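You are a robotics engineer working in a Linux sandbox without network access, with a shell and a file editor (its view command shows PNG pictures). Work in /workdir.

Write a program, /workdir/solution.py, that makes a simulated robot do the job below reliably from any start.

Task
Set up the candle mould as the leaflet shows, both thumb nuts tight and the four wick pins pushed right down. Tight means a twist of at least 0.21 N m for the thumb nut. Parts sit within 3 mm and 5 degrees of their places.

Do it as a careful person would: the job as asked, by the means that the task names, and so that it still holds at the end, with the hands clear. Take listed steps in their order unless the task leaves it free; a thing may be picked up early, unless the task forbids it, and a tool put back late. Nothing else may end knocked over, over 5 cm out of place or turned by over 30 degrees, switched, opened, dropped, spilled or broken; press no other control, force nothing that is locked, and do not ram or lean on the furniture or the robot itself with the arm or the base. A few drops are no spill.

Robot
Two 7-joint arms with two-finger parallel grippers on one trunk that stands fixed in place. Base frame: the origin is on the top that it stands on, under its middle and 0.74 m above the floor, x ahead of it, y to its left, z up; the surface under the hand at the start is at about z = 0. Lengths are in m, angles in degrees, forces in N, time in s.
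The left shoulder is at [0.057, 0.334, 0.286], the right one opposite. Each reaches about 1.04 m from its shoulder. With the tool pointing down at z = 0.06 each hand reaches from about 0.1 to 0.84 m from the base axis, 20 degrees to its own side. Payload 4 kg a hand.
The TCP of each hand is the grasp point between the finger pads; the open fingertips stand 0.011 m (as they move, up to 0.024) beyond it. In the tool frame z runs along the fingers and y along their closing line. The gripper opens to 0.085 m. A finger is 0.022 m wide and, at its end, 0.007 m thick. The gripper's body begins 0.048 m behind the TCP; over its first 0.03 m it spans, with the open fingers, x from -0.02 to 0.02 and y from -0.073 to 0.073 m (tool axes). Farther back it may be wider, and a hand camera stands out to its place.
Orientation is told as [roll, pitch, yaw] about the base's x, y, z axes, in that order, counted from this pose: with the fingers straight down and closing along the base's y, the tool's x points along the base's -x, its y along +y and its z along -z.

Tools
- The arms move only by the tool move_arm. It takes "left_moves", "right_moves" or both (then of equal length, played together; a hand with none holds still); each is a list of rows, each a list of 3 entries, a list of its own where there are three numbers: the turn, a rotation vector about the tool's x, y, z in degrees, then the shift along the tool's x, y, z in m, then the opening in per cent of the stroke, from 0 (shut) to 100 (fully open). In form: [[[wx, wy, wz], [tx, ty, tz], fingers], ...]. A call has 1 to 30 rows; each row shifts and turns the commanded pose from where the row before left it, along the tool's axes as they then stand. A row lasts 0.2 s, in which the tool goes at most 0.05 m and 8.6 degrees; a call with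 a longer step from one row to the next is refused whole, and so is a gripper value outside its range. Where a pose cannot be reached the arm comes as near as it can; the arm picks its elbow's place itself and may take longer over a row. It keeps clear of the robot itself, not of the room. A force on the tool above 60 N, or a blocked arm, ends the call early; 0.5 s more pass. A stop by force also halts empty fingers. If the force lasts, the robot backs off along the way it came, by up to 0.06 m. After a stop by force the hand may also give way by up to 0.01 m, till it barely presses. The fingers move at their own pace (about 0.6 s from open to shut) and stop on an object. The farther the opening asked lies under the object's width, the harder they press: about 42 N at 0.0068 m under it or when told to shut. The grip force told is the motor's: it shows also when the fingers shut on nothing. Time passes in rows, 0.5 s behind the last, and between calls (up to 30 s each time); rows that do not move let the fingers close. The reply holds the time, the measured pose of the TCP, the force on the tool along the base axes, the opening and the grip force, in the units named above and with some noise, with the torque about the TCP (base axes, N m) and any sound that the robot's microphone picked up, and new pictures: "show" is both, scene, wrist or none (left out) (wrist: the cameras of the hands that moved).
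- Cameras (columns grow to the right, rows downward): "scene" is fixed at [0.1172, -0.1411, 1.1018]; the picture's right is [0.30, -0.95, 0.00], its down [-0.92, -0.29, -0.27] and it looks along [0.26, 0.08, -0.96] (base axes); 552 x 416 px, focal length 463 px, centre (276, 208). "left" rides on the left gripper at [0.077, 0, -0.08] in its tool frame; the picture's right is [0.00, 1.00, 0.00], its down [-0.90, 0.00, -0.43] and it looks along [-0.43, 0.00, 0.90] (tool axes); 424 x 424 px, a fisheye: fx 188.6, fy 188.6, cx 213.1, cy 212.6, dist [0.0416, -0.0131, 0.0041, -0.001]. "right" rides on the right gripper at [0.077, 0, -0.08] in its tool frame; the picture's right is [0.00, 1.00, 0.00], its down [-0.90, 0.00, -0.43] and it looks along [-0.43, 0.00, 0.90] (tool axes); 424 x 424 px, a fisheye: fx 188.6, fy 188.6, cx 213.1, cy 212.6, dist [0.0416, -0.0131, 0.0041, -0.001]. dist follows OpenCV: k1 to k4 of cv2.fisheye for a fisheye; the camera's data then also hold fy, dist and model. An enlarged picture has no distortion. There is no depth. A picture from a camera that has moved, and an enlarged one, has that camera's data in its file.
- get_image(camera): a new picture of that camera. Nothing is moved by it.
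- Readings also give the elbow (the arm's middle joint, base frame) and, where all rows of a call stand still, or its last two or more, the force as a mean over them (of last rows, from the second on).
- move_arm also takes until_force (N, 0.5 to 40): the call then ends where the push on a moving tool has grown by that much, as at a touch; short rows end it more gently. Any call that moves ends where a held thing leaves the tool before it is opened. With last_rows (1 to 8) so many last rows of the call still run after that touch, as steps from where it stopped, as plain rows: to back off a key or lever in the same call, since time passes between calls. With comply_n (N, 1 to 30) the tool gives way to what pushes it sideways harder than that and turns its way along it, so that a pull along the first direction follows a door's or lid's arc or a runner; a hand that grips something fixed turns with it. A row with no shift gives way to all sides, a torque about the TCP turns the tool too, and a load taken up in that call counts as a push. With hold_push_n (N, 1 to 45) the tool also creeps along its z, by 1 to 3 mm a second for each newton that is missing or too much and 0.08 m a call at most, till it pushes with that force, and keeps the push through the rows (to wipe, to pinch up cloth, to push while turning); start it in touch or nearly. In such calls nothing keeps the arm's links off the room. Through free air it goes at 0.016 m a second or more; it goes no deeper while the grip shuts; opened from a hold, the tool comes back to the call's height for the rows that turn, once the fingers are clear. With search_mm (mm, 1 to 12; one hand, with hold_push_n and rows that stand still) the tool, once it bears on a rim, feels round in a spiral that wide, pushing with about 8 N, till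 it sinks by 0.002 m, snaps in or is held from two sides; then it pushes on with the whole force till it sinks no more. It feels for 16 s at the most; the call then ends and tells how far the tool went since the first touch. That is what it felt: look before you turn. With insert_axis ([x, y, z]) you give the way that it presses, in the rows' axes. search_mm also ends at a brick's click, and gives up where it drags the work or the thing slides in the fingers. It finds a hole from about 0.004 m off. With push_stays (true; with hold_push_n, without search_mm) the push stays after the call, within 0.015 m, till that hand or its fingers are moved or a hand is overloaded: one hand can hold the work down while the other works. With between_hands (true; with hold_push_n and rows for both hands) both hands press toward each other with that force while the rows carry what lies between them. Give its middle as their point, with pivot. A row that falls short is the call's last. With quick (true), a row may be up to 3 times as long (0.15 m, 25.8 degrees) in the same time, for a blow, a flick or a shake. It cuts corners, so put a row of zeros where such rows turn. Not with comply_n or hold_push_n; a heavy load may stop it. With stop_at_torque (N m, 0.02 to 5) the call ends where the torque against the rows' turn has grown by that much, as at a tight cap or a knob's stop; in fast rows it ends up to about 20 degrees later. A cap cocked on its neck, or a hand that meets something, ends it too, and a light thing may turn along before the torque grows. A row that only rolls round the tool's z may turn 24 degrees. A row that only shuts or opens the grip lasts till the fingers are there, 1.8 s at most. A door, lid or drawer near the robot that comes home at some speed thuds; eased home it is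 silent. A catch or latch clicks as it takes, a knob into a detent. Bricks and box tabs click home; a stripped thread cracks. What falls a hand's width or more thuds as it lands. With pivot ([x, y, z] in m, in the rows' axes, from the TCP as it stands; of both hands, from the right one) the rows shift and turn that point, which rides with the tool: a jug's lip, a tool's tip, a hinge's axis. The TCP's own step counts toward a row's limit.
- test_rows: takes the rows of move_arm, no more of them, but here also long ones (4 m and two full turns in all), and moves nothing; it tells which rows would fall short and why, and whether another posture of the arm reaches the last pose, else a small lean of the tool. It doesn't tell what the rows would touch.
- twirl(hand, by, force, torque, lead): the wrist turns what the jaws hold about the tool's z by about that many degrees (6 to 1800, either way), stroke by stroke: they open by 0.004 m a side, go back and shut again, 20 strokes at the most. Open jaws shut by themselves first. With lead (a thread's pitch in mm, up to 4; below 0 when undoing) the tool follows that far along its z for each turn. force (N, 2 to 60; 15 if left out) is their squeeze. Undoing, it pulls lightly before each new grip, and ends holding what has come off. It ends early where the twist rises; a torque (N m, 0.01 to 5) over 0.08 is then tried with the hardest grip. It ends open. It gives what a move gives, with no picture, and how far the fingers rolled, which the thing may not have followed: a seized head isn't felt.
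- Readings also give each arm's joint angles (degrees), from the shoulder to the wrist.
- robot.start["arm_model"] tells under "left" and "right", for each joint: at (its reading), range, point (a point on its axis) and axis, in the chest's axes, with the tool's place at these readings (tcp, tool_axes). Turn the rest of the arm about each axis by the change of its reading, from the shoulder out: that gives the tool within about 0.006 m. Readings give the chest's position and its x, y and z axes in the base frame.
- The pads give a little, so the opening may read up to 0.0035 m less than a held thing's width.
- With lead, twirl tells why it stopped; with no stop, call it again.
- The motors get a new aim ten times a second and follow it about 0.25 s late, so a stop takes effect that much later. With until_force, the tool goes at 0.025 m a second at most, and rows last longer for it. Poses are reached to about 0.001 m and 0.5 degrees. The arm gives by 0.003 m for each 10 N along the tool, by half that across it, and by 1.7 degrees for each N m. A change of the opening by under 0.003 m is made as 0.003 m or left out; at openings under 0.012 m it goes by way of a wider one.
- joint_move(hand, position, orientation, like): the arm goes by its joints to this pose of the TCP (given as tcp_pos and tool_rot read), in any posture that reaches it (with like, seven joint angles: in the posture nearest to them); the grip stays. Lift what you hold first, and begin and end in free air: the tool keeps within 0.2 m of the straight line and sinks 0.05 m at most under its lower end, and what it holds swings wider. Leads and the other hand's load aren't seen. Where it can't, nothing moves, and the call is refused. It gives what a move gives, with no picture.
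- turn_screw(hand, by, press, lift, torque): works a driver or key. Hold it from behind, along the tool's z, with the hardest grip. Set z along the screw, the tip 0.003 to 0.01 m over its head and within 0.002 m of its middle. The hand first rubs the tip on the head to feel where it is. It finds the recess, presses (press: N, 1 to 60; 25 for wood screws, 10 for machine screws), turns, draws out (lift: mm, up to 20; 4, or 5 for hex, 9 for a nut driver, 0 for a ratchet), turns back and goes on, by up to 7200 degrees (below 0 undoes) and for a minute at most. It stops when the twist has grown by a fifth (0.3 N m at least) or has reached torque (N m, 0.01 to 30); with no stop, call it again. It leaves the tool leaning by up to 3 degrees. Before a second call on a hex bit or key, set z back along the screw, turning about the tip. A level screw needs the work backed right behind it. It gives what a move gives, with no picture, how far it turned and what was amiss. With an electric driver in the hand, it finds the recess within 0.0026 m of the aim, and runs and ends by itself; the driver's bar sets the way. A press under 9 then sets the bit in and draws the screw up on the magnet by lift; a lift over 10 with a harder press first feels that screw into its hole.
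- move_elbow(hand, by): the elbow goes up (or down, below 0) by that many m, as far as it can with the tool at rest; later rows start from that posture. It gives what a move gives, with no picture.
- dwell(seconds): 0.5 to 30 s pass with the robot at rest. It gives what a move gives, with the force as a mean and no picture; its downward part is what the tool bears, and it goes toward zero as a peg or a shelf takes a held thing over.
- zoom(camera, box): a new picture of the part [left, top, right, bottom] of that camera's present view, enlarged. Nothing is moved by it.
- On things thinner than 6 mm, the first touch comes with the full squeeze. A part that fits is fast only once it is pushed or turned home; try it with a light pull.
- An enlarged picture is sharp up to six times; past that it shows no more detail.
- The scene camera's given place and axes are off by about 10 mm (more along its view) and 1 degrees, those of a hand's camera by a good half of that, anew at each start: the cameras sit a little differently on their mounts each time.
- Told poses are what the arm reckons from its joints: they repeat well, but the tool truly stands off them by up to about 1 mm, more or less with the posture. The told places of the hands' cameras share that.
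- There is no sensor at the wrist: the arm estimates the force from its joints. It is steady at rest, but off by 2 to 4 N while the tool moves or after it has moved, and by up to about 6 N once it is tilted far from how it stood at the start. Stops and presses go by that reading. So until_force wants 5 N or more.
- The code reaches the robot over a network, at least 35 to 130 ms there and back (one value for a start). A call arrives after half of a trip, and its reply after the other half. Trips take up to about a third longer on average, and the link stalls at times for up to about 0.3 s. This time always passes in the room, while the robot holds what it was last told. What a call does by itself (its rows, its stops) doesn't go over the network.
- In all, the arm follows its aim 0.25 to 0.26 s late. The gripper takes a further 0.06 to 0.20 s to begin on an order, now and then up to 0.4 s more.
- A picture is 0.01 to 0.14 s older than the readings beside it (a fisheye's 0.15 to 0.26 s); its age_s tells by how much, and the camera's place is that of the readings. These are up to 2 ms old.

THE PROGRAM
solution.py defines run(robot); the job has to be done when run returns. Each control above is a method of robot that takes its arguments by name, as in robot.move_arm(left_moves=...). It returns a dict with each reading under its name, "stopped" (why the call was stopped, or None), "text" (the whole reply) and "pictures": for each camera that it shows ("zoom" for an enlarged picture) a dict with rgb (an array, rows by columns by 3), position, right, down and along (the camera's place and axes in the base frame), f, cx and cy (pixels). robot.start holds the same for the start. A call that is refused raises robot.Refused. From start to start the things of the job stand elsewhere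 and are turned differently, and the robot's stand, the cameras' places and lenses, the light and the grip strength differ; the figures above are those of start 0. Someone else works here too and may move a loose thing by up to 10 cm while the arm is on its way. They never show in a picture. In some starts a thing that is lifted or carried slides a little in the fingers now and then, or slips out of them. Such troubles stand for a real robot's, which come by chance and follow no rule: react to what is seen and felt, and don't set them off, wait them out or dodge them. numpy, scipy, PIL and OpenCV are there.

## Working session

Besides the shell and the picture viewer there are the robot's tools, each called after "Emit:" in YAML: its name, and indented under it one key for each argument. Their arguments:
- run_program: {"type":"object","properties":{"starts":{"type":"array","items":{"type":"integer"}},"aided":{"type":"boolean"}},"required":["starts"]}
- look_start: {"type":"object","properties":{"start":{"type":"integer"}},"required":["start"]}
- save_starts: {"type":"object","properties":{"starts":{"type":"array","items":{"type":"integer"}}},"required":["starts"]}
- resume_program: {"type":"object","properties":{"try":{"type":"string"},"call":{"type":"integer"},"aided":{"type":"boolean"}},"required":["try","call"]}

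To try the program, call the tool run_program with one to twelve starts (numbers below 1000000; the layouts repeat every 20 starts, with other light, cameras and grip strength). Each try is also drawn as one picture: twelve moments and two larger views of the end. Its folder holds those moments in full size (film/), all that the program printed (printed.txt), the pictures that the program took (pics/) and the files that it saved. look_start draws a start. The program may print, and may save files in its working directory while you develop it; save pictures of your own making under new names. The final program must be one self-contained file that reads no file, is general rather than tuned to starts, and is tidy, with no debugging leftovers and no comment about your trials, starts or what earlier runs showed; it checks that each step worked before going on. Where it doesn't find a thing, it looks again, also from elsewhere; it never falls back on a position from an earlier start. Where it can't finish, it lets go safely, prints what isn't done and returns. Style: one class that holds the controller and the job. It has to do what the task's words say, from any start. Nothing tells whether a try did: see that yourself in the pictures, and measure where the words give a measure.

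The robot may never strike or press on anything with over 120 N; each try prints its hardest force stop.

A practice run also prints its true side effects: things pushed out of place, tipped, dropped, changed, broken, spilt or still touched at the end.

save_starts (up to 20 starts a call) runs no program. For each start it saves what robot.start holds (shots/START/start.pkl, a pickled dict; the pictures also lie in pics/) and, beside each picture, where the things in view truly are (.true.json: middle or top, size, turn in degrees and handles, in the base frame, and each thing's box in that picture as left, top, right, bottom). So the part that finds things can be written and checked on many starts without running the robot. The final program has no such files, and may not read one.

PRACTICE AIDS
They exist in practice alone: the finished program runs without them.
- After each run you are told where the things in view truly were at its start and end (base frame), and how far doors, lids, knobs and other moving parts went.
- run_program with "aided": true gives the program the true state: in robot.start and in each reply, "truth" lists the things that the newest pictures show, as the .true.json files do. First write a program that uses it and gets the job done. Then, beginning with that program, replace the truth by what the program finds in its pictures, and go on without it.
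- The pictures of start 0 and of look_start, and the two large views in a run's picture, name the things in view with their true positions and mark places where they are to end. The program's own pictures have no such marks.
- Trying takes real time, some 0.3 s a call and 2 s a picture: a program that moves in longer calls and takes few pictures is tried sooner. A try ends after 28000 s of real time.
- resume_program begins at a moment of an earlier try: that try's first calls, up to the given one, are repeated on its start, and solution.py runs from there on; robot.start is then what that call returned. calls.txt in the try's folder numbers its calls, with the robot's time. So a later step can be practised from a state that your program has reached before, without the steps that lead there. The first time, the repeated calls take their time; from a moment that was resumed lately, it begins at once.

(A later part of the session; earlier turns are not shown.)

View /workdir/v/m0.png

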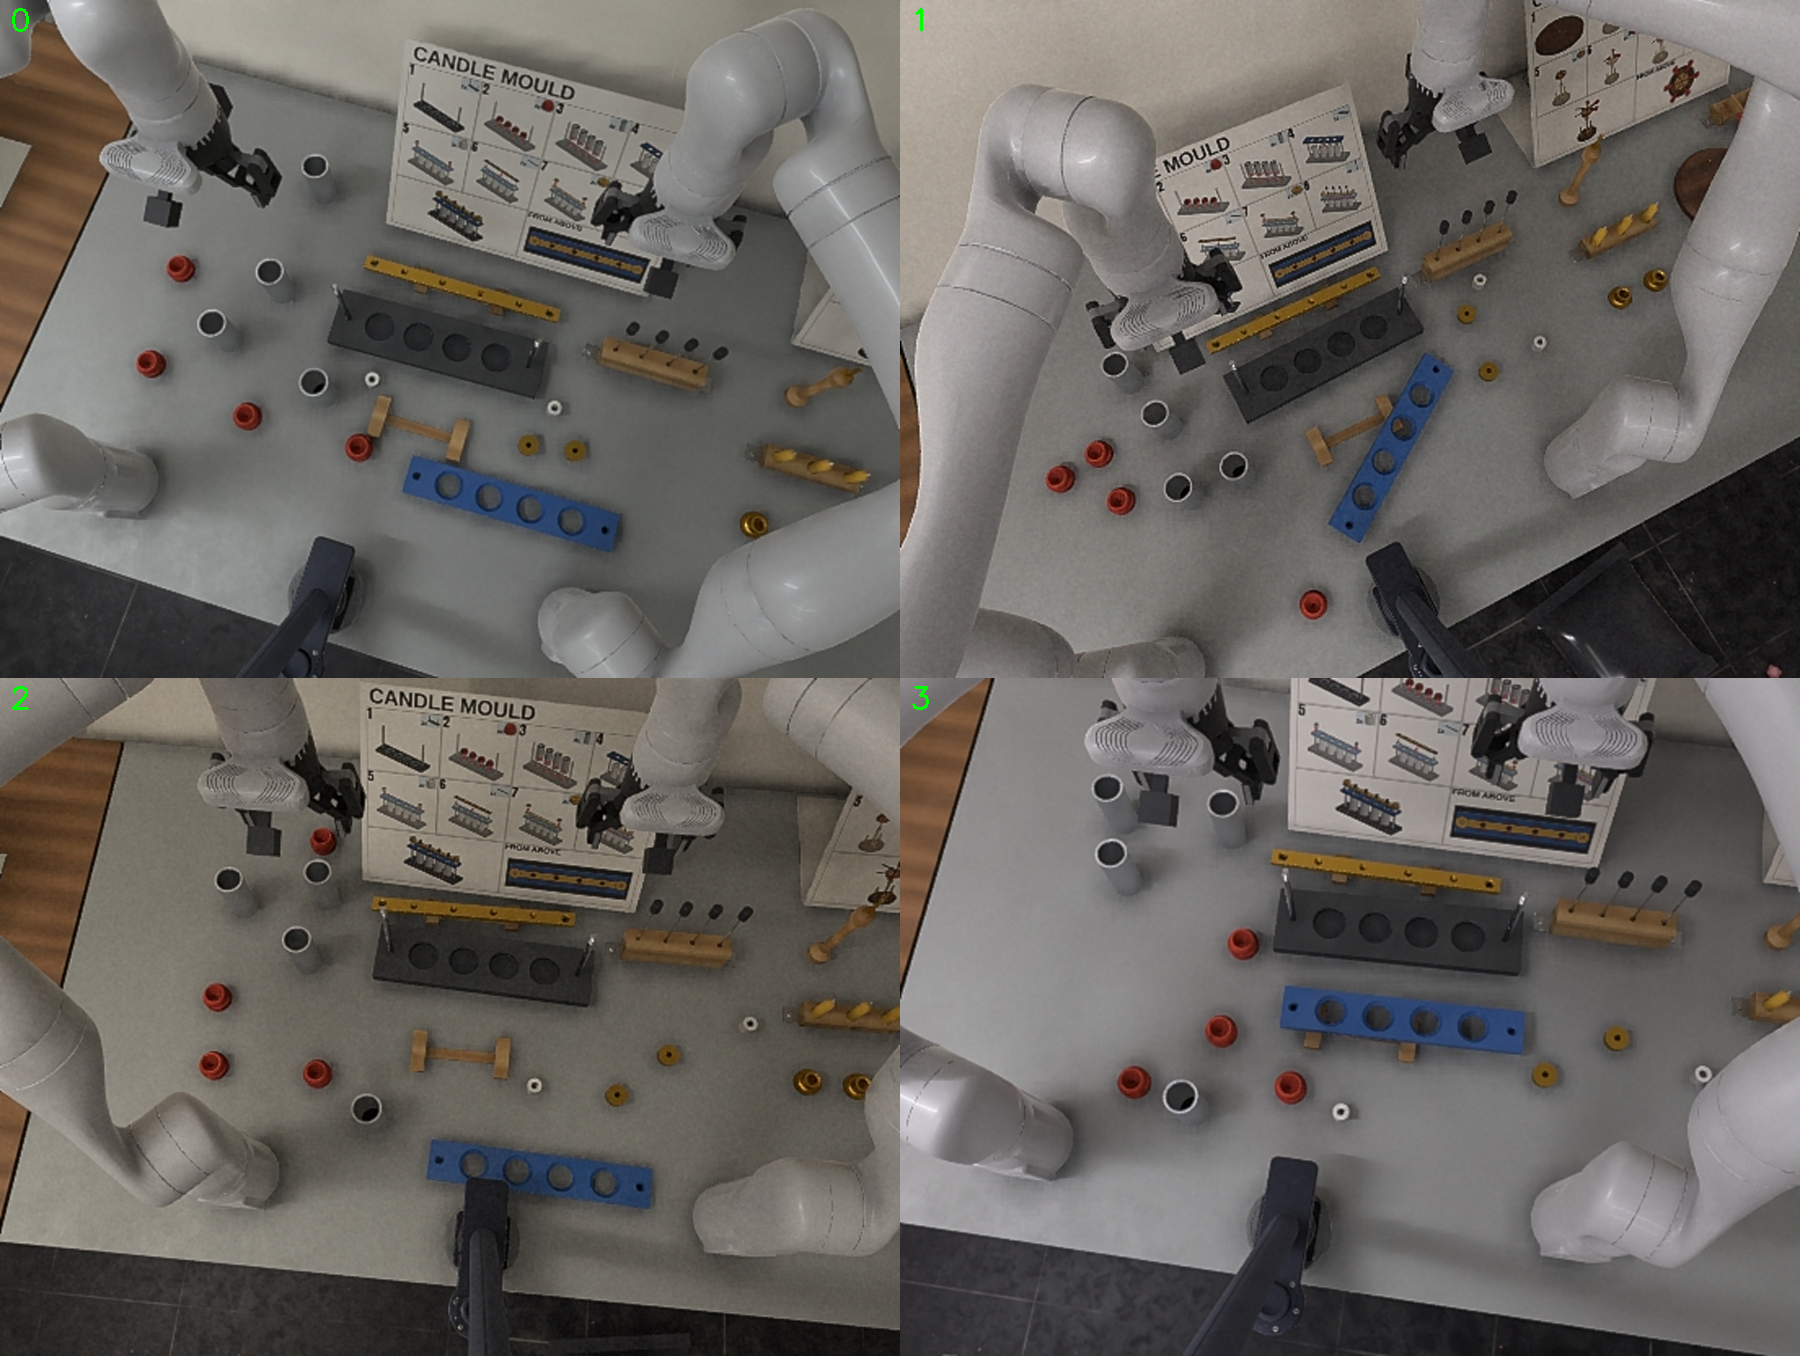

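View /workdir/v/m1.png

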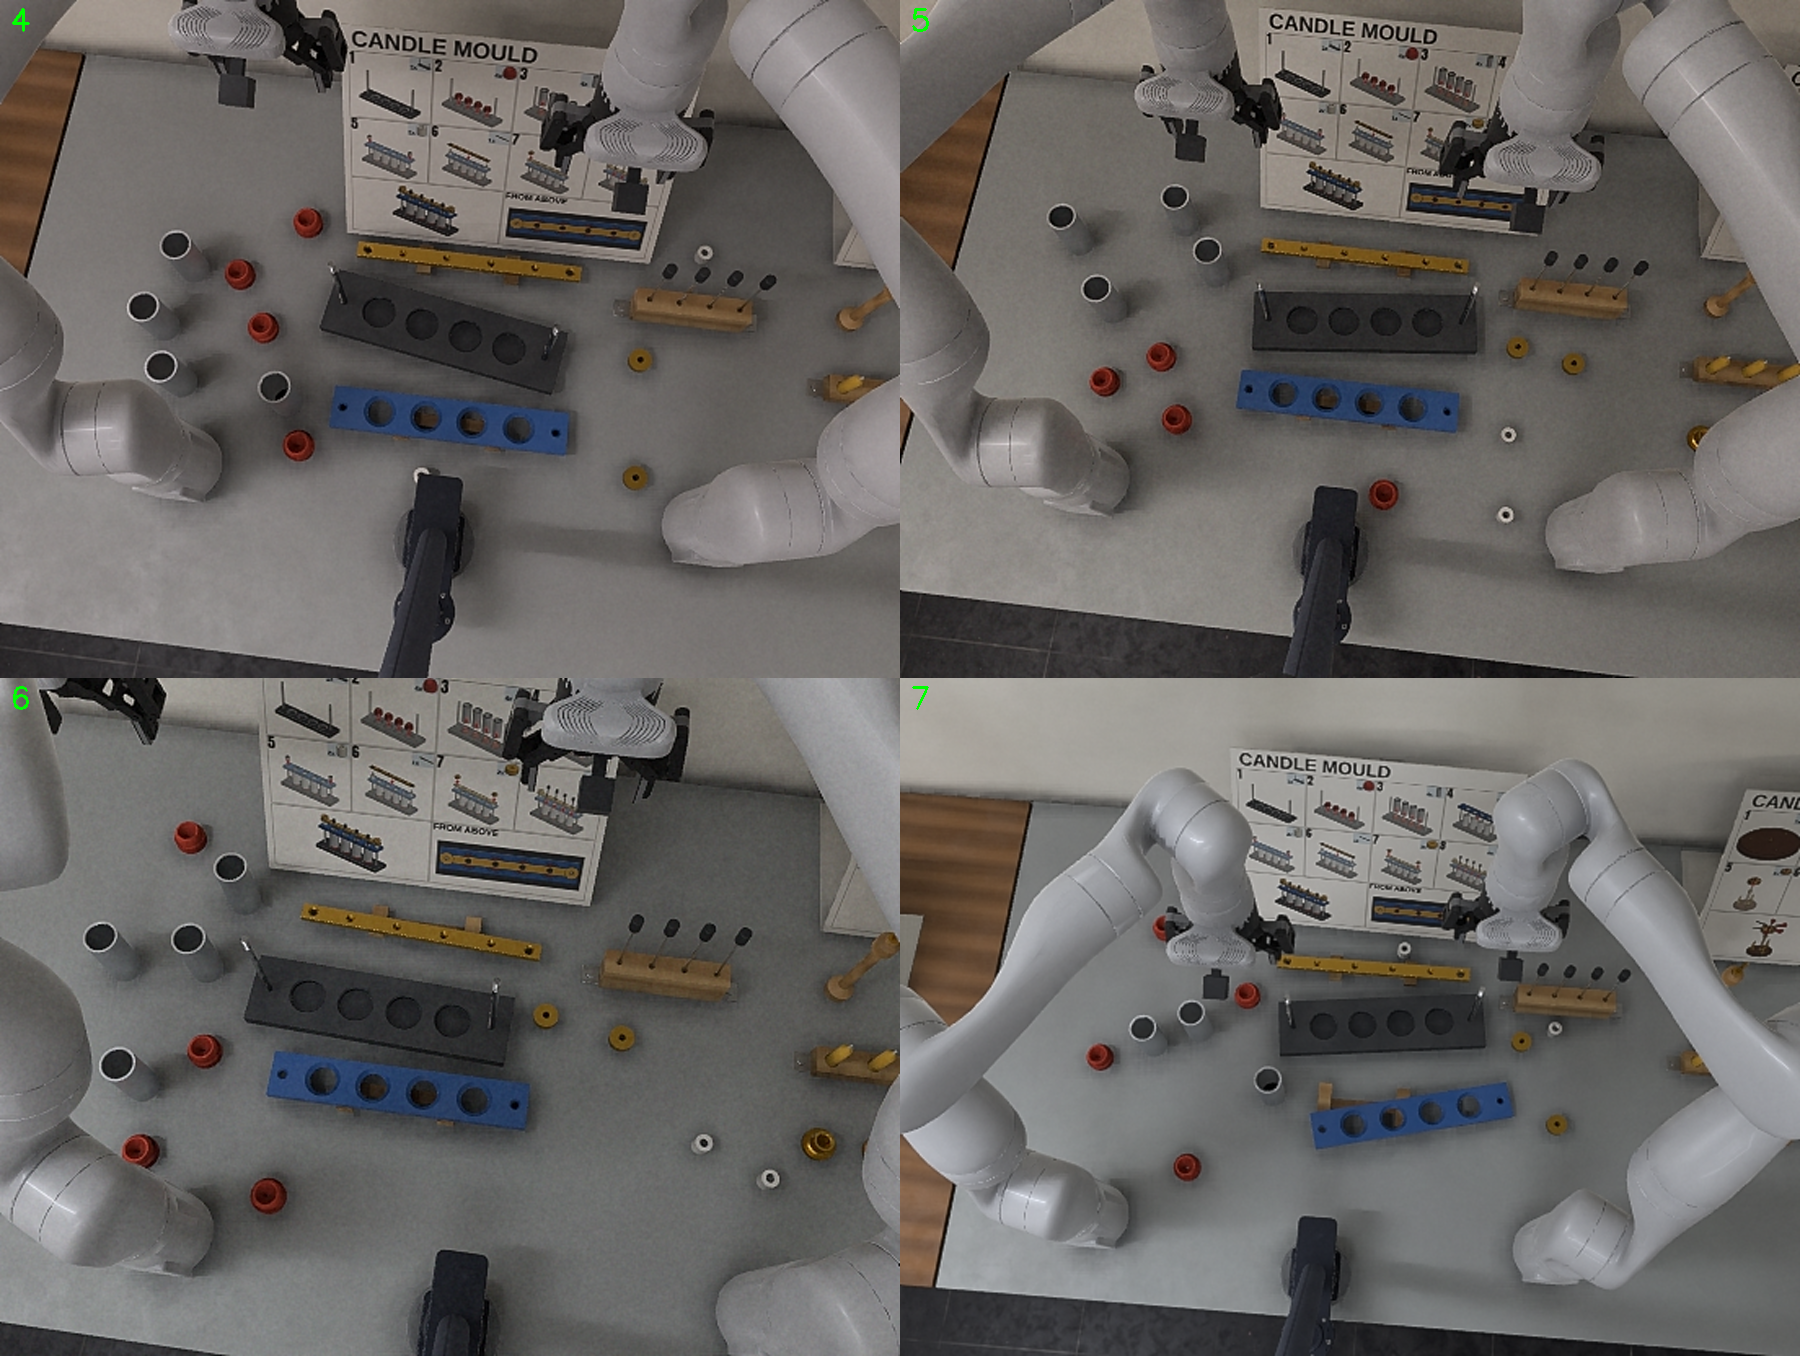

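View /workdir/v/m2.png

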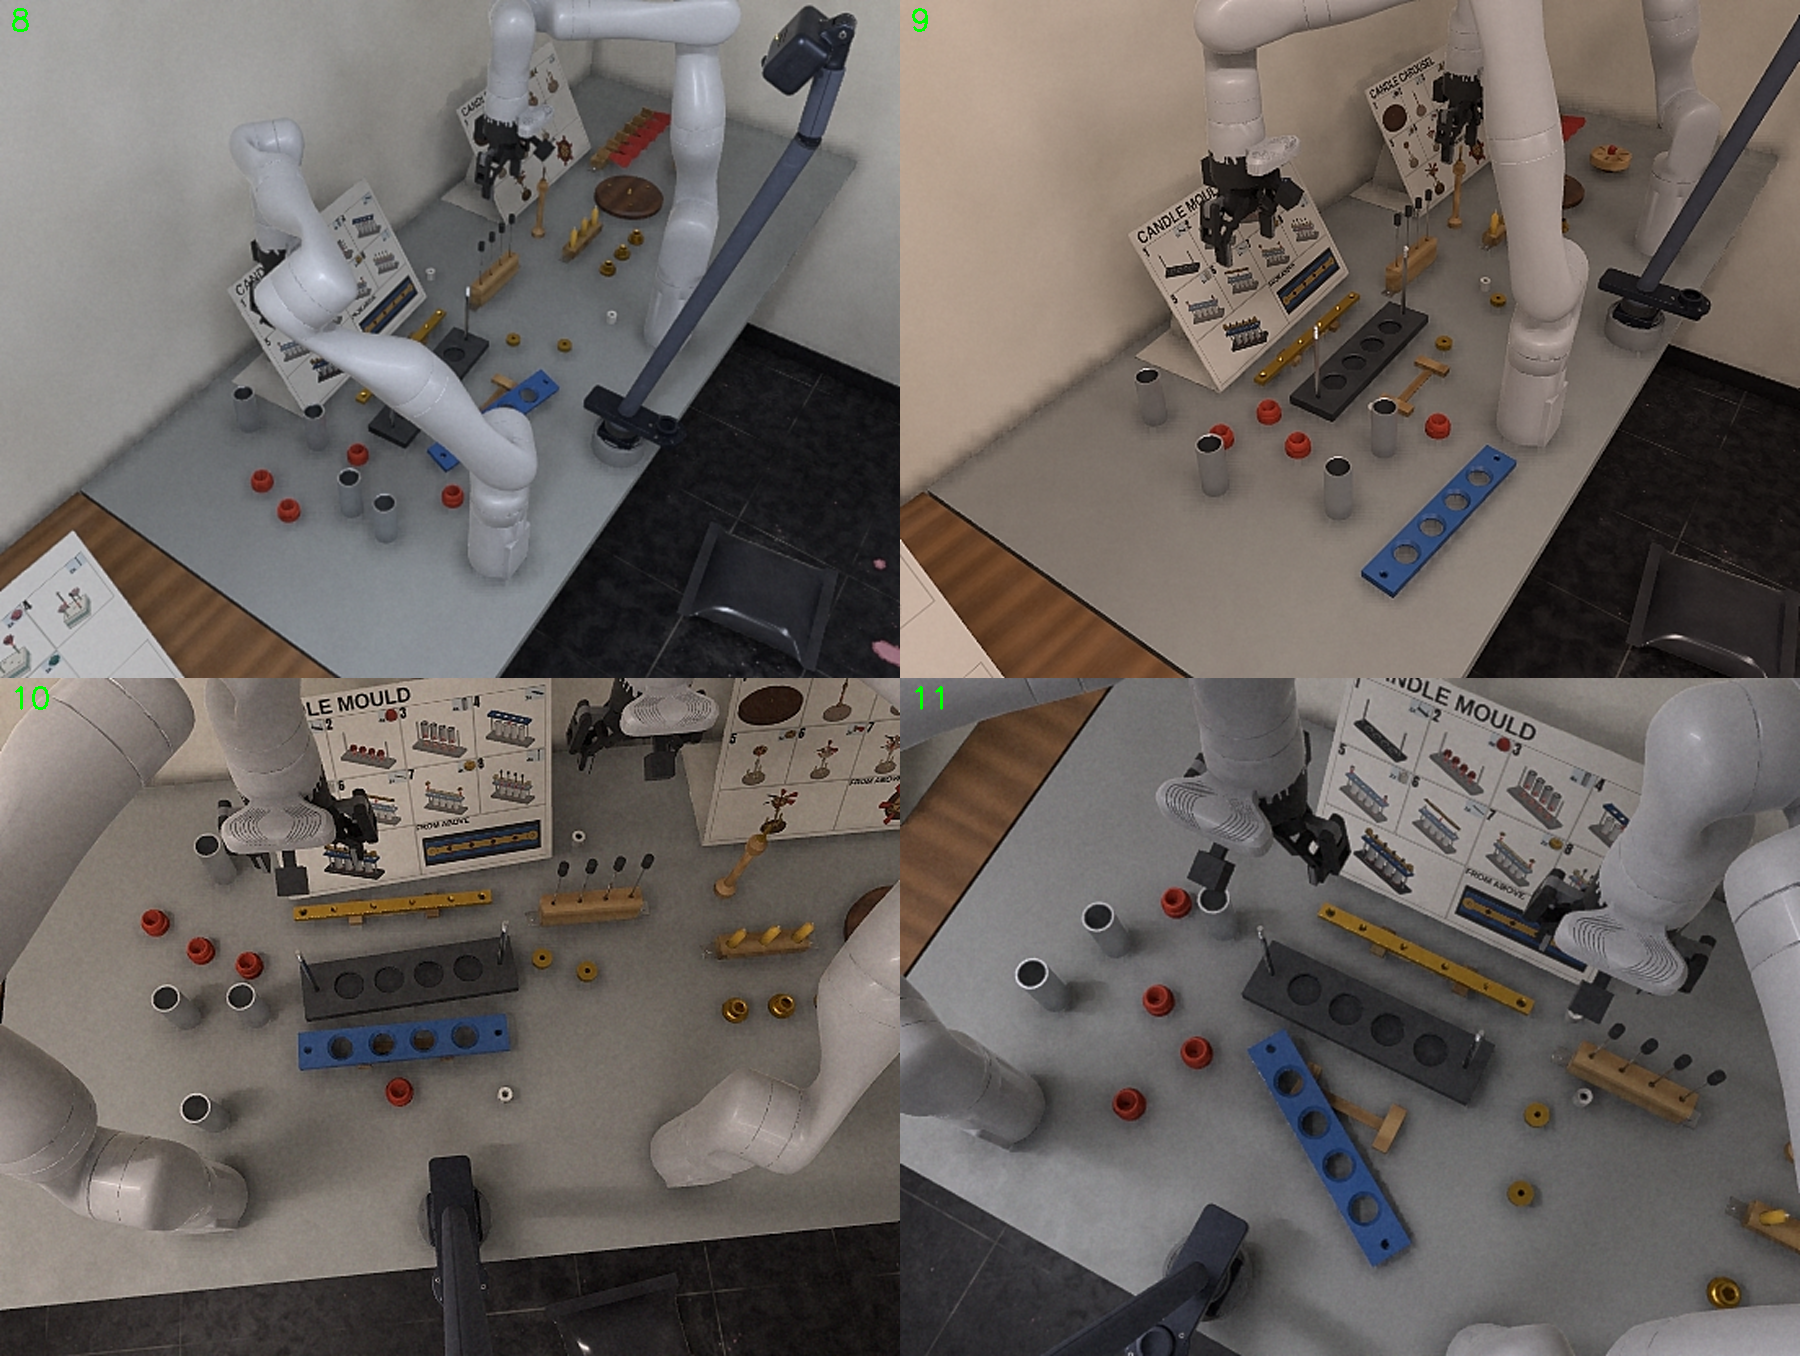

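View /workdir/v/m3.png

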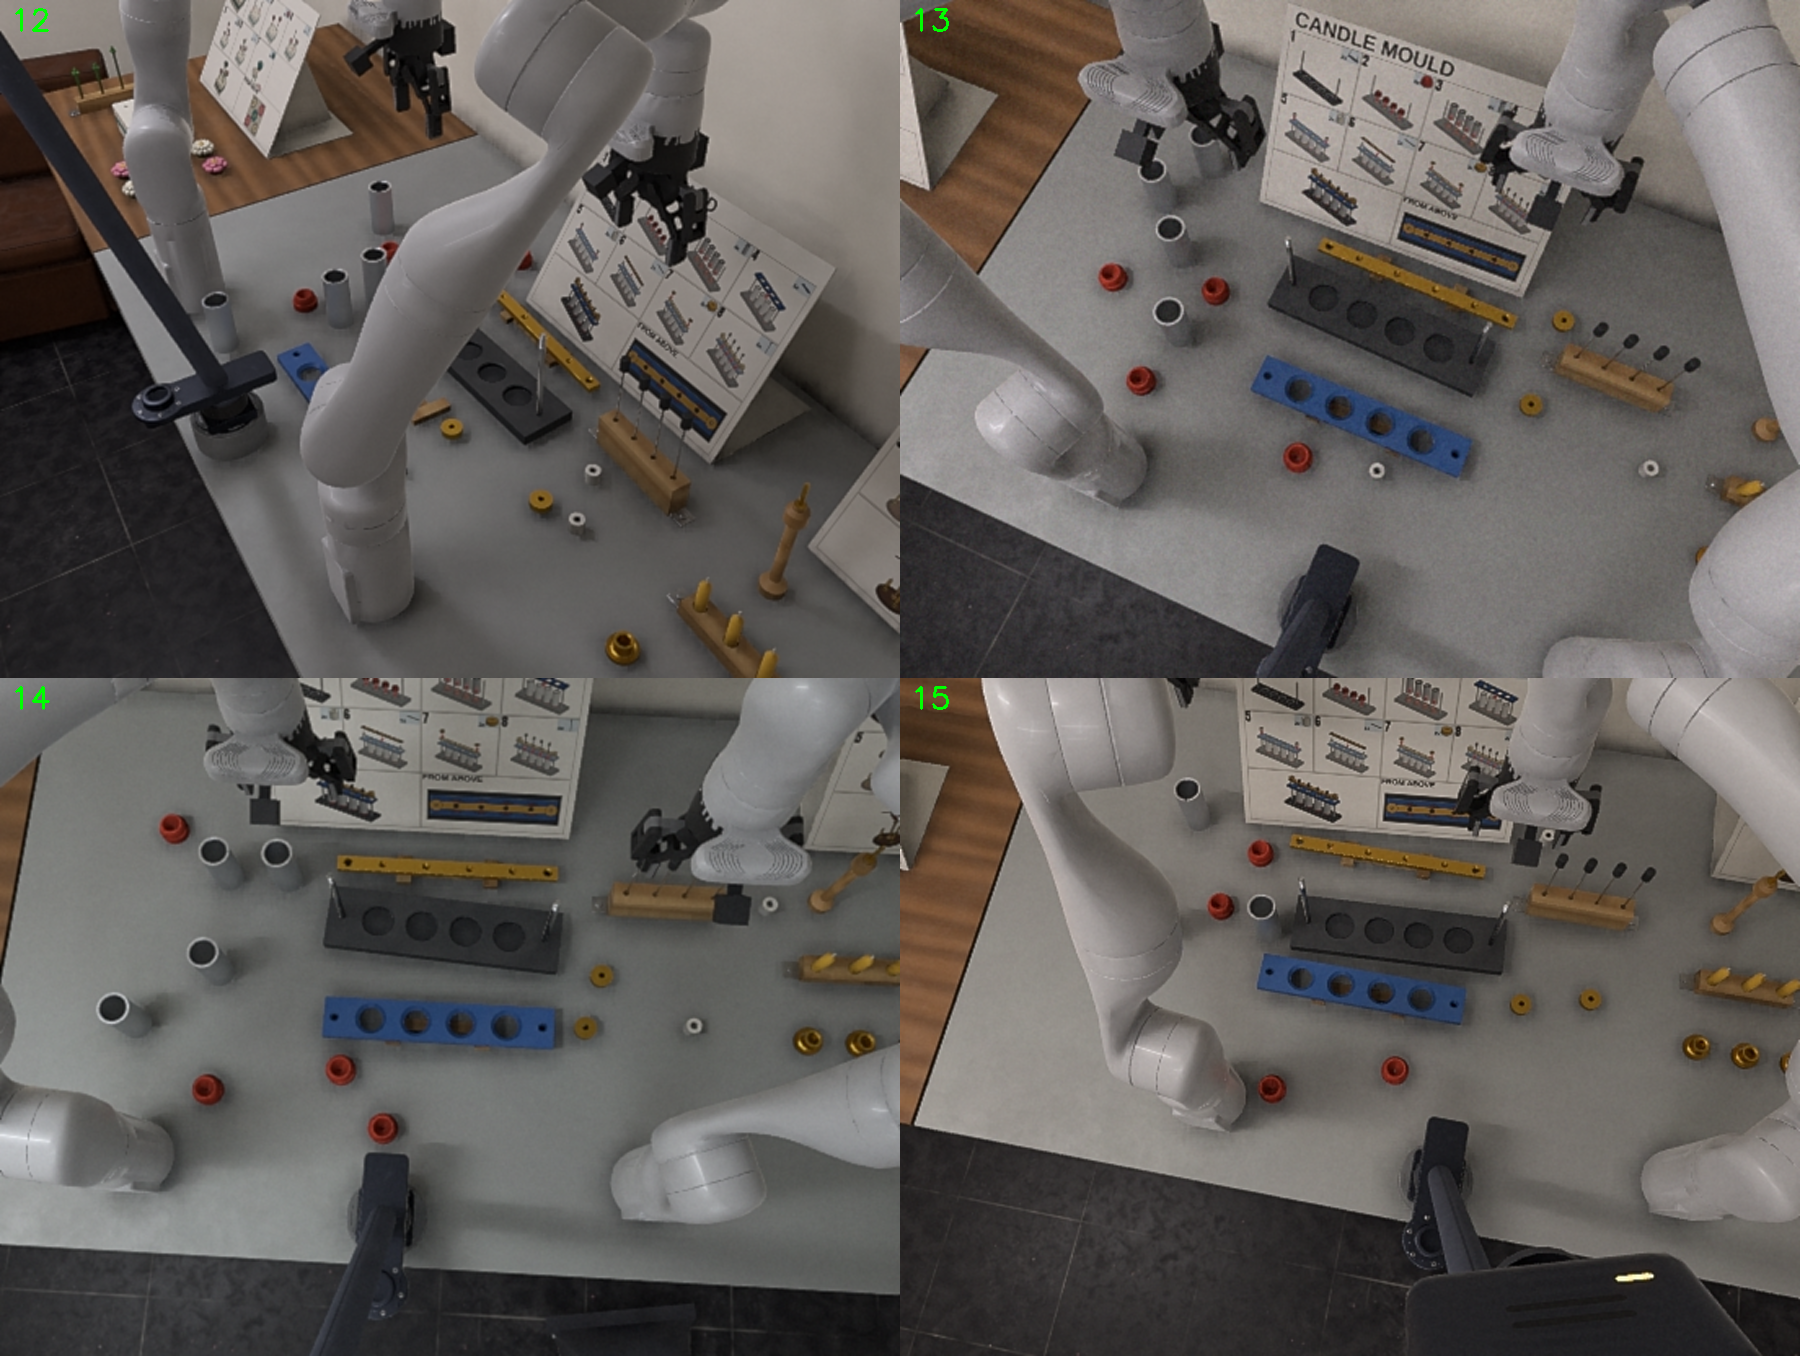

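View /workdir/v/m4.png

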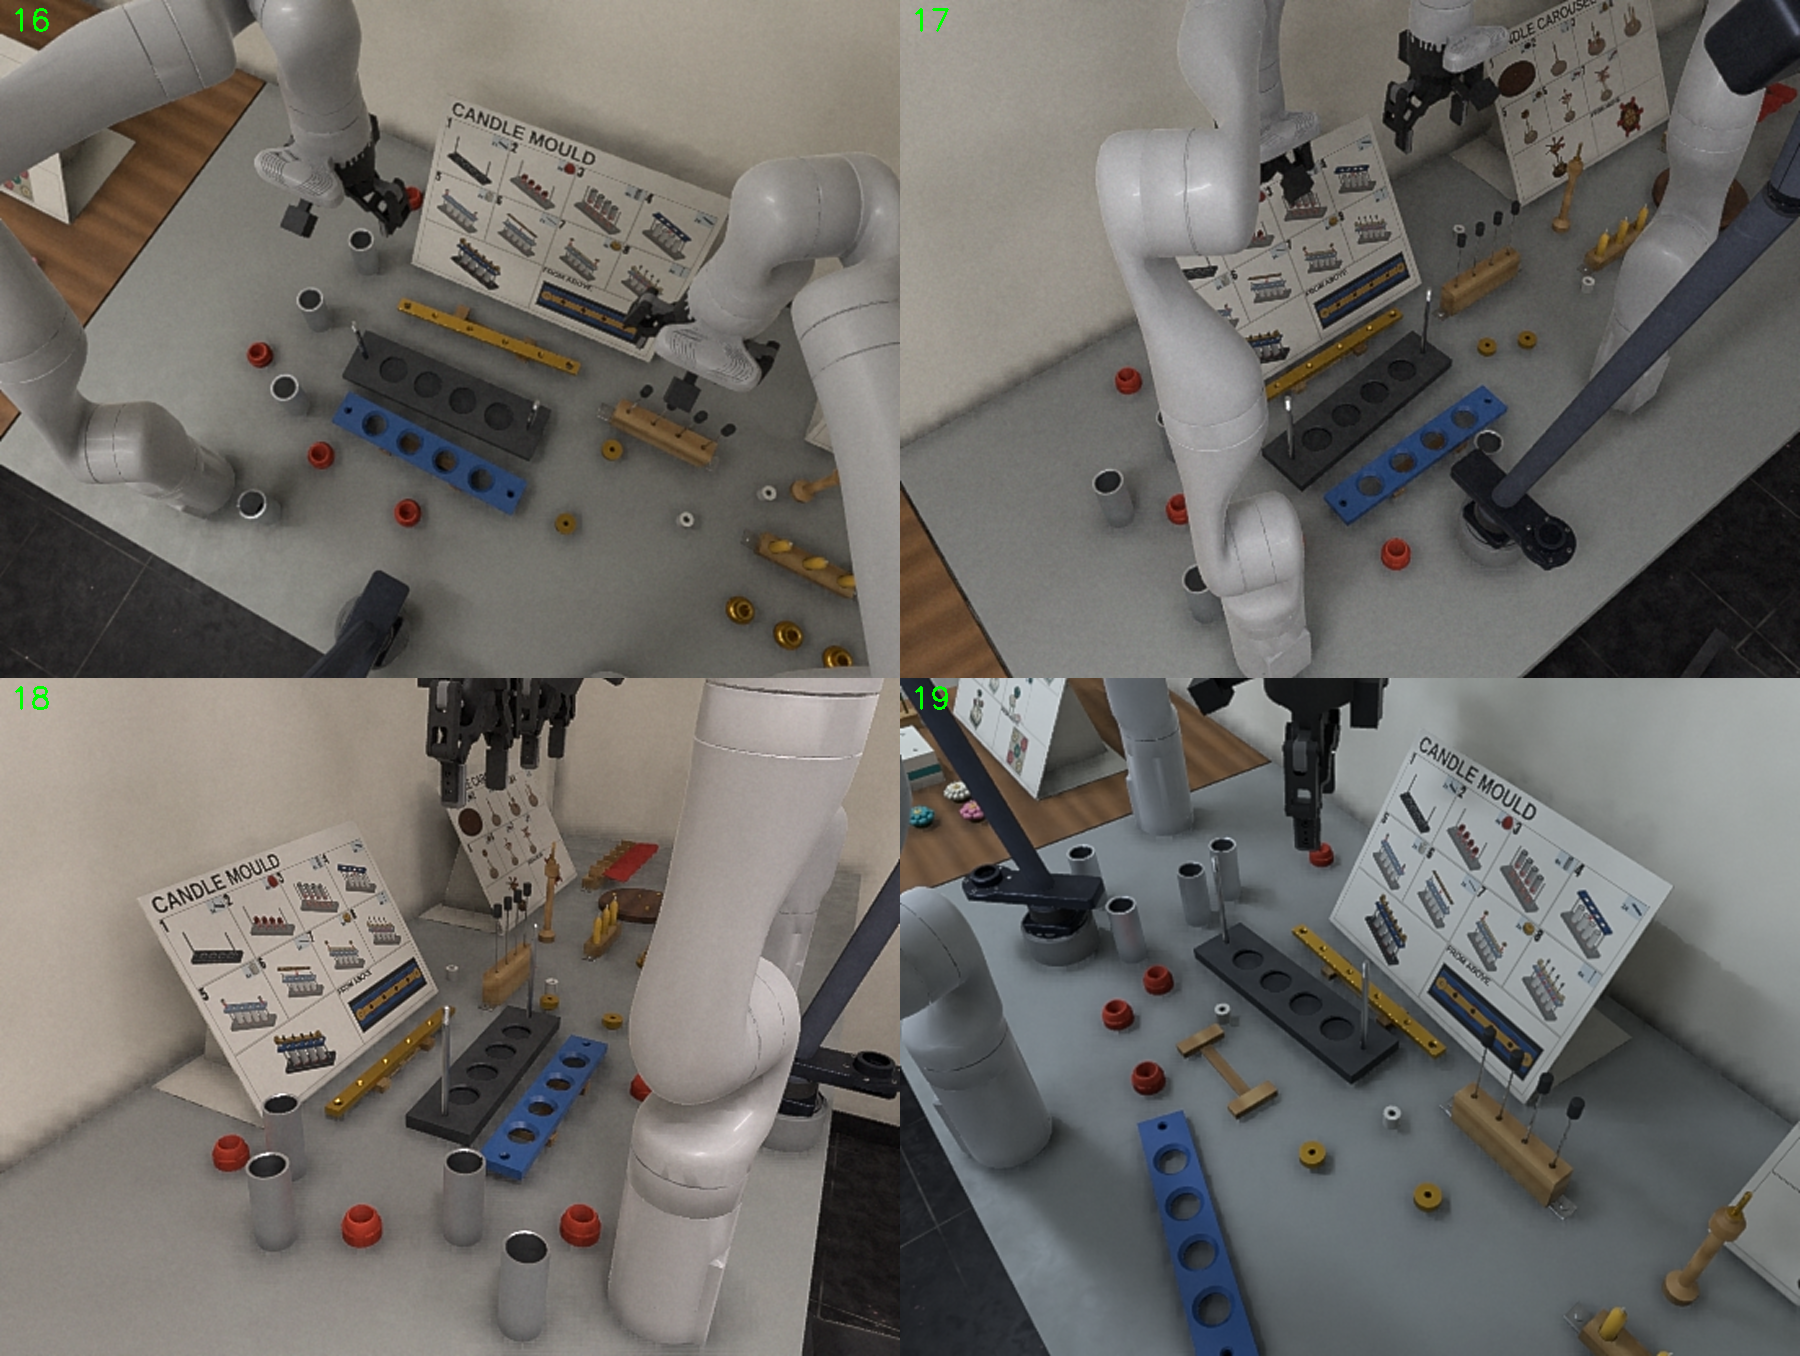

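```bash
cd /workdir; cat > t_truth.py <<'E'
import json,glob
for s in range(20):
    T={}
    for c in ['scene','left','right']:
        for t in json.load(open(f'shots/{s}/pics/000_{c}.true.json'))['things']:
            T[(t['name'],tuple(t['centre']))]=t
    print('--',s)
    by={}
    for (n,c),t in T.items(): by.setdefault(n,[]).append(t)
    for n in sorted(by):
        if n in('mould base','pouring plate','pin guide bar'):
            print('  ',n,[(t['centre'],t['yaw'],t['tilt'],t['foot_top_z']) for t in by[n]])
        else: print('  ',n,' '.join('%.3f,%.3f'%tuple(t['centre'][:2])+('' if t['tilt']<2 else '(t%d)'%t['tilt']) for t in by[n]), by[n][0]['size'] if s==0 or n not in ('spacer','wick pin','mould tube','silicone plug') else '')
E
python3 t_truth.py
```

```text
-- 0
   mould base [([0.385, -0.04, 0.083], -89.0, 0, [0.0, 0.167])]
   mould tube 0.264,0.100 0.398,0.214 0.573,0.207 0.302,0.265 [0.04, 0.04, 0.09]
   pin guide bar [([0.475, -0.05, 0.017], -90.0, 0, [0.012, 0.022])]
   pouring plate [([0.19, -0.206, 0.007], -89.0, 0, [0.0, 0.013])]
   silicone plug 0.203,0.024 0.200,0.194 0.232,0.360 0.385,0.374 [0.04, 0.04, 0.026]
   spacer 0.338,-0.231 [0.02, 0.02, 0.02]
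   wick pin 0.441,-0.292 0.441,-0.331 0.442,-0.370 0.442,-0.409 [0.014, 0.014, 0.155]
-- 1
   mould base [([0.387, -0.062, 0.083], -88.0, 0, [0.0, 0.167])]
   mould tube 0.273,0.217 0.387,0.207 0.484,0.234 0.267,0.135 
   pin guide bar [([0.475, -0.05, 0.017], -90.0, 0, [0.012, 0.022])]
   pouring plate [([0.207, -0.092, 0.014], -56.0, 16, [0.0, 0.027])]
   silicone plug 0.383,0.383 0.394,0.318 0.312,0.312 0.052,0.115 
   spacer 0.387,-0.348 
   wick pin 0.441,-0.292 0.441,-0.331 0.442,-0.370 0.442,-0.409 
-- 2
   mould base [([0.394, 0.028, 0.083], -93.0, 0, [0.0, 0.167])]
   mould tube 0.378,0.291 0.150,0.164 0.461,0.402 0.484,0.277 
   pin guide bar [([0.475, 0.05, 0.017], -90.0, 0, [0.012, 0.022])]
   pouring plate [([0.097, -0.072, 0.007], 88.0, 0, [0.0, 0.013])]
   silicone plug 0.207,0.250 0.206,0.400 0.578,0.295 0.308,0.414 
   spacer 0.217,-0.058 
   wick pin 0.441,-0.192 0.441,-0.231 0.441,-0.270 0.442,-0.309 
-- 3
   mould base [([0.395, -0.078, 0.083], -88.0, 0, [0.0, 0.167])]
   mould tube 0.127,0.144 0.417,0.291 0.506,0.165 0.506,0.316 
   pin guide bar [([0.475, -0.05, 0.017], -90.0, 0, [0.012, 0.022])]
   pouring plate [([0.275, -0.098, 0.019], -88.0, 0, [0.012, 0.025])]
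   silicone plug 0.350,0.121 0.149,0.223 0.171,0.028 0.230,0.127 
   spacer 0.260,-0.476 
   wick pin 0.441,-0.292 0.441,-0.331 0.442,-0.370 0.442,-0.409 
-- 4
   mould base [([0.275, 0.022, 0.083], 81.0, 0, [0.0, 0.167])]
   mould tube 0.325,0.374 0.166,0.359 0.158,0.216 0.239,0.397 
   pin guide bar [([0.375, 0.0, 0.017], -90.0, 0, [0.012, 0.022])]
   pouring plate [([0.155, 0.0, 0.019], -90.0, 0, [0.012, 0.025])]
   silicone plug 0.322,0.308 0.408,0.228 0.101,0.189 0.251,0.263 
   spacer 0.427,-0.319 
   wick pin 0.341,-0.242 0.341,-0.281 0.342,-0.320 0.342,-0.359 
-- 5
   mould base [([0.324, -0.011, 0.083], -84.0, 0, [0.0, 0.167])]
   mould tube 0.377,0.215 0.453,0.274 0.404,0.425 0.305,0.355 
   pin guide bar [([0.425, 0.0, 0.017], -90.0, 0, [0.012, 0.022])]
   pouring plate [([0.205, 0.0, 0.019], -90.0, 0, [0.012, 0.025])]
   silicone plug 0.084,-0.062 0.154,0.233 0.196,0.343 0.241,0.271 
   spacer 0.183,-0.225 
   wick pin 0.391,-0.242 0.391,-0.281 0.391,-0.320 0.391,-0.359 
-- 6
   mould base [([0.354, 0.138, 0.083], -93.0, 0, [0.0, 0.167])]
   mould tube 0.225,0.407 0.385,0.364 0.373,0.467 0.483,0.336 
   pin guide bar [([0.462, 0.104, 0.017], -93.0, 0, [0.012, 0.022])]
   pouring plate [([0.255, 0.1, 0.019], -90.0, 0, [0.012, 0.025])]
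   silicone plug 0.144,0.387 0.274,0.340 0.114,0.229 0.561,0.426 
   spacer 0.209,-0.336 
   wick pin 0.441,-0.142 0.441,-0.181 0.441,-0.220 0.441,-0.259 
-- 7
   mould base [([0.384, -0.069, 0.083], -83.0, 0, [0.0, 0.167])]
   mould tube 0.265,0.091 0.596,0.237 0.328,0.283 0.357,0.215 
   pin guide bar [([0.475, -0.05, 0.017], -90.0, 0, [0.012, 0.022])]
   pouring plate [([0.243, -0.124, 0.018], 104.0, 4, [0.0, 0.036])]
   silicone plug 0.521,0.290 0.299,0.363 0.140,0.206 0.417,0.146 
   spacer 0.512,-0.097 
   wick pin 0.441,-0.292 0.441,-0.331 0.441,-0.370 0.441,-0.409 
-- 8
   mould base [([0.374, 0.082, 0.083], -86.0, 0, [0.0, 0.167])]
   mould tube 0.598,0.363 0.235,0.405 0.464,0.320 0.316,0.399 
   pin guide bar [([0.466, 0.052, 0.017], -86.0, 0, [0.012, 0.022])]
   pouring plate [([0.22, 0.085, 0.013], 78.0, 14, [0.0, 0.026])]
   silicone plug 0.399,0.471 0.183,0.280 0.380,0.304 0.481,0.452 
   spacer 0.176,-0.303 
   wick pin 0.441,-0.192 0.441,-0.231 0.441,-0.270 0.442,-0.309 
-- 9
   mould base [([0.365, 0.34, 0.083], -89.0, 0, [0.0, 0.167])]
   mould tube 0.220,0.501 0.385,0.706 0.209,0.640 0.566,0.649 
   pin guide bar [([0.474, 0.349, 0.017], -89.0, 0, [0.012, 0.022])]
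   pouring plate [([0.076, 0.569, 0.007], 84.0, 0, [0.0, 0.013])]
   silicone plug 0.170,0.420 0.329,0.578 0.440,0.631 0.413,0.544 
   spacer 0.292,0.016 
   wick pin 0.441,0.108 0.441,0.069 0.441,0.030 0.441,-0.009 
-- 10
   mould base [([0.356, 0.035, 0.083], -87.0, 0, [0.0, 0.167])]
   mould tube 0.322,0.267 0.330,0.372 0.565,0.315 0.171,0.329 
   pin guide bar [([0.475, 0.05, 0.017], -90.0, 0, [0.012, 0.022])]
   pouring plate [([0.255, 0.05, 0.019], -90.0, 0, [0.012, 0.025])]
   silicone plug 0.431,0.349 0.184,0.062 0.485,0.420 0.400,0.275 
   spacer 0.164,-0.088 
   wick pin 0.441,-0.192 0.441,-0.231 0.441,-0.270 0.442,-0.309 
-- 11
   mould base [([0.366, -0.022, 0.083], -89.0, 0, [0.0, 0.167])]
   mould tube 0.527,0.263 0.211,0.358 0.312,0.326 0.398,0.211 
   pin guide bar [([0.475, -0.05, 0.017], -90.0, 0, [0.012, 0.022])]
   pouring plate [([0.201, -0.051, 0.015], 58.0, 3, [0.0, 0.031])]
   silicone plug 0.268,0.232 0.230,0.152 0.397,0.282 0.133,0.193 
   spacer 0.400,-0.306 
   wick pin 0.441,-0.292 0.441,-0.331 0.442,-0.370 0.442,-0.409 
-- 12
   mould base [([0.365, -0.069, 0.083], -85.0, 0, [0.0, 0.167])]
   mould tube 0.410,0.343 0.235,0.147 0.311,0.166 0.057,0.187 
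   pin guide bar [([0.475, -0.05, 0.017], -90.0, 0, [0.012, 0.022])]
   pouring plate [([0.144, -0.042, 0.007], 92.0, 0, [0.0, 0.013])]
   silicone plug 0.381,0.256 0.202,0.211 0.562,0.124 0.542,0.278 
   spacer 0.315,-0.381 
   wick pin 0.441,-0.292 0.441,-0.331 0.442,-0.370 0.442,-0.409 
-- 13
   mould base [([0.392, 0.076, 0.083], -92.0, 0, [0.0, 0.167])]
   mould tube 0.378,0.389 0.532,0.417 0.268,0.334 0.450,0.455 
   pin guide bar [([0.469, 0.053, 0.017], -91.0, 0, [0.012, 0.022])]
   pouring plate [([0.255, 0.05, 0.019], -90.0, 0, [0.012, 0.025])]
   silicone plug 0.170,0.105 0.182,0.350 0.305,0.463 0.345,0.316 
   spacer 0.342,-0.336 
   wick pin 0.441,-0.192 0.441,-0.231 0.441,-0.270 0.441,-0.309 
-- 14
   mould base [([0.388, -0.049, 0.083], 86.0, 0, [0.0, 0.167])]
   mould tube 0.453,0.255 0.314,0.253 0.455,0.172 0.236,0.356 
   pin guide bar [([0.475, -0.05, 0.017], -90.0, 0, [0.012, 0.022])]
   pouring plate [([0.255, -0.05, 0.019], -90.0, 0, [0.012, 0.025])]
   silicone plug 0.186,0.076 0.151,0.248 0.112,0.014 0.517,0.338 
   spacer 0.447,-0.495 
   wick pin 0.441,-0.292 0.441,-0.331 0.441,-0.370 0.441,-0.409 
-- 15
   mould base [([0.353, 0.11, 0.083], 93.0, 0, [0.0, 0.167])]
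   mould tube 0.494,0.460 0.328,0.308 0.346,0.560 0.292,0.463 
   pin guide bar [([0.475, 0.15, 0.017], -90.0, 0, [0.012, 0.022])]
   pouring plate [([0.255, 0.15, 0.019], -90.0, 0, [0.012, 0.025])]
   silicone plug 0.145,0.080 0.086,0.249 0.350,0.388 0.449,0.347 
   spacer 0.640,-0.066 
   wick pin 0.441,-0.092 0.441,-0.131 0.441,-0.170 0.441,-0.209 
-- 16
   mould base [([0.349, 0.069, 0.083], -87.0, 0, [0.0, 0.167])]
   mould tube 0.368,0.311 0.068,0.222 0.231,0.271 0.492,0.293 
   pin guide bar [([0.463, 0.054, 0.017], -84.0, 0, [0.012, 0.022])]
   pouring plate [([0.255, 0.05, 0.019], -90.0, 0, [0.012, 0.025])]
   silicone plug 0.271,0.364 0.634,0.285 0.162,0.035 0.177,0.193 
   spacer 0.431,-0.423 
   wick pin 0.441,-0.192 0.441,-0.231 0.441,-0.270 0.442,-0.309 
-- 17
   mould base [([0.273, 0.011, 0.083], -84.0, 0, [0.0, 0.167])]
   mould tube 0.155,0.365 0.076,-0.052 0.382,0.264 0.344,0.383 
   pin guide bar [([0.375, 0.0, 0.017], -90.0, 0, [0.012, 0.022])]
   pouring plate [([0.155, 0.0, 0.019], -90.0, 0, [0.012, 0.025])]
   silicone plug 0.057,0.126 0.158,0.228 0.533,0.259 0.294,0.315 
   spacer 0.230,-0.444 
   wick pin 0.341,-0.242 0.341,-0.281 0.341,-0.320 0.341,-0.359 
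-- 18
   mould base [([0.354, 0.058, 0.083], -89.0, 0, [0.0, 0.167])]
   mould tube 0.161,0.411 0.466,0.347 0.414,0.431 0.255,0.338 
   pin guide bar [([0.475, 0.1, 0.017], -90.0, 0, [0.012, 0.022])]
   pouring plate [([0.255, 0.1, 0.019], -90.0, 0, [0.012, 0.025])]
   silicone plug 0.151,0.284 0.341,0.388 0.157,0.008 0.532,0.364 
   spacer 0.538,-0.179 
   wick pin 0.441,-0.142 0.441,-0.181 0.441,-0.220 0.441,-0.259 
-- 19
   mould base [([0.346, -0.078, 0.083], 141.0, 0, [0.0, 0.167])]
   mould tube 0.106,-0.010 0.179,0.080 0.210,0.145 0.010,0.101 
   pin guide bar [([0.442, -0.053, 0.017], -45.0, 0, [0.012, 0.022])]
   pouring plate [([0.3, -0.427, 0.007], -62.0, 0, [0.0, 0.013])]
   silicone plug 0.197,-0.237 0.342,0.249 0.161,-0.069 0.126,-0.139 
   spacer 0.497,-0.261 
   wick pin 0.589,-0.248 0.617,-0.276 0.644,-0.303 0.672,-0.331 
```

```bash
cd /workdir; mkdir -p dev; cat > dev/lib0.py <<'E'
import numpy as np, cv2, pickle, time
from scipy.spatial.transform import Rotation as Rot
R0=np.diag([-1.,1,-1])
def rot(rpy): return Rot.from_euler('xyz',rpy,degrees=True).as_matrix()@R0
class B:
    def __init__(s,robot):
        s.r=robot; s.last=robot.start; s.n=0
        s.cmd={h:s.pose(h) for h in('left','right')}
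        s.op={h:min(100,s.last[h+'_width']/0.085*100) for h in('left','right')}
    def pose(s,h): return np.array(s.last[h+'_tcp_pos']),rot(s.last[h+'_tool_rot'])
    def upd(s,r):
        s.last={**s.last,**r}; return r
    def rows(s,h,p,R,op,step=0.04,ang=8):
        p0,Ra=s.cmd[h]
        rv=Rot.from_matrix(Ra.T@R).as_rotvec(degrees=True)
        n=max(1,int(np.ceil(max(np.linalg.norm(p-p0)/step,np.linalg.norm(rv)/ang))))
        out=[]
        for i in range(n):
            Ri=Ra@Rot.from_rotvec(rv*i/n,degrees=True).as_matrix()
            out.append([list(map(float,rv/n)),list(map(float,Ri.T@(p-p0)/n)),float(op)])
        return out
    def go(s,h,p=None,rpy=None,op=None,step=0.04,verbose=True,**kw):
        p=s.cmd[h][0] if p is None else np.array(p,float)
        R=s.cmd[h][1] if rpy is None else (rot(rpy) if np.ndim(rpy)==1 else rpy)
        if op is not None: s.op[h]=op
        rows=s.rows(h,p,R,s.op[h],step)
        for i in range(0,len(rows),30):
            r=s.upd(s.r.move_arm(**{h+'_moves':rows[i:i+30]},**kw))
            if r['stopped']: break
        s.cmd[h]=(p,R) if not r['stopped'] else s.pose(h)
        if verbose: print(h,'go',np.round(p,4),'->',r[h+'_tcp_pos'],r[h+'_tool_rot'],'F',r[h+'_force'],'w',r[h+'_width'],r[h+'_gripper_force'],'t',r['time_s'],r['stopped'])
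        return r
    def save(s,name,pic):
        cv2.imwrite(name+'.png',pic['rgb'][:,:,::-1]); pickle.dump((pic,{k:v for k,v in s.last.items() if k!='pictures'}),open(name+'.pkl','wb'))
    def img(s,cam,name):
        r=s.r.get_image(camera=cam); s.save(name,r['pictures'][cam]); return r['pictures'][cam]
    def zoom(s,cam,box,name):
        r=s.r.zoom(camera=cam,box=[int(b) for b in box]); p=r['pictures']['zoom']; s.save(name,p); 
        return p
def proj(pic,P):
    P=np.asarray(P,float); d=P-np.array(pic['position'])
    x,y,z=d@np.array(pic['right']),d@np.array(pic['down']),d@np.array(pic['along'])
    if pic.get('model')=='fisheye':
        r=np.hypot(x,y); th=np.arctan2(r,z); k=pic['dist']
        td=th*(1+k[0]*th**2+k[1]*th**4+k[2]*th**6+k[3]*th**8)
        return np.stack([pic['cx']+pic['f']*td*x/r,pic['cy']+pic['fy']*td*y/r],-1)
    return np.stack([pic['cx']+pic['f']*x/z,pic['cy']+pic['f']*y/z],-1)
E
cat dev/lib0.py - > solution.py <<'E'
def run(robot):
    b=B(robot)
    b.go('left',[0.35,0.35,0.35])
    r=b.go('right',[0.47,-0.05,0.33],[0,-25,0])
    print(r['text'])
    t=time.time()
    p=b.img('right','r0'); print(time.time()-t)
    for i,(box) in enumerate([(100,100,324,324),(110,130,213,233),(213,130,316,233),(110,200,213,303),(213,200,316,303),(0,0,424,424),(180,180,220,220),(150,180,270,220)]):
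        t=time.time()
        z=b.zoom('right',box,f'z{i}'); print(time.time()-t,box,z['rgb'].shape,{k:v for k,v in z.items() if k!='rgb'})
    print(robot.zoom(camera='right',box=[100,100,200,200])['text'])
    b.go('right',[0.35,-0.4,0.35],[0,0,0])
    z=b.zoom('scene',(230,10,440,190),'s0'); print(z['rgb'].shape,{k:v for k,v in z.items() if k!='rgb'})
    print([a for a in dir(robot) if a[0]!='_'])
E
```

```text
(no output)
```

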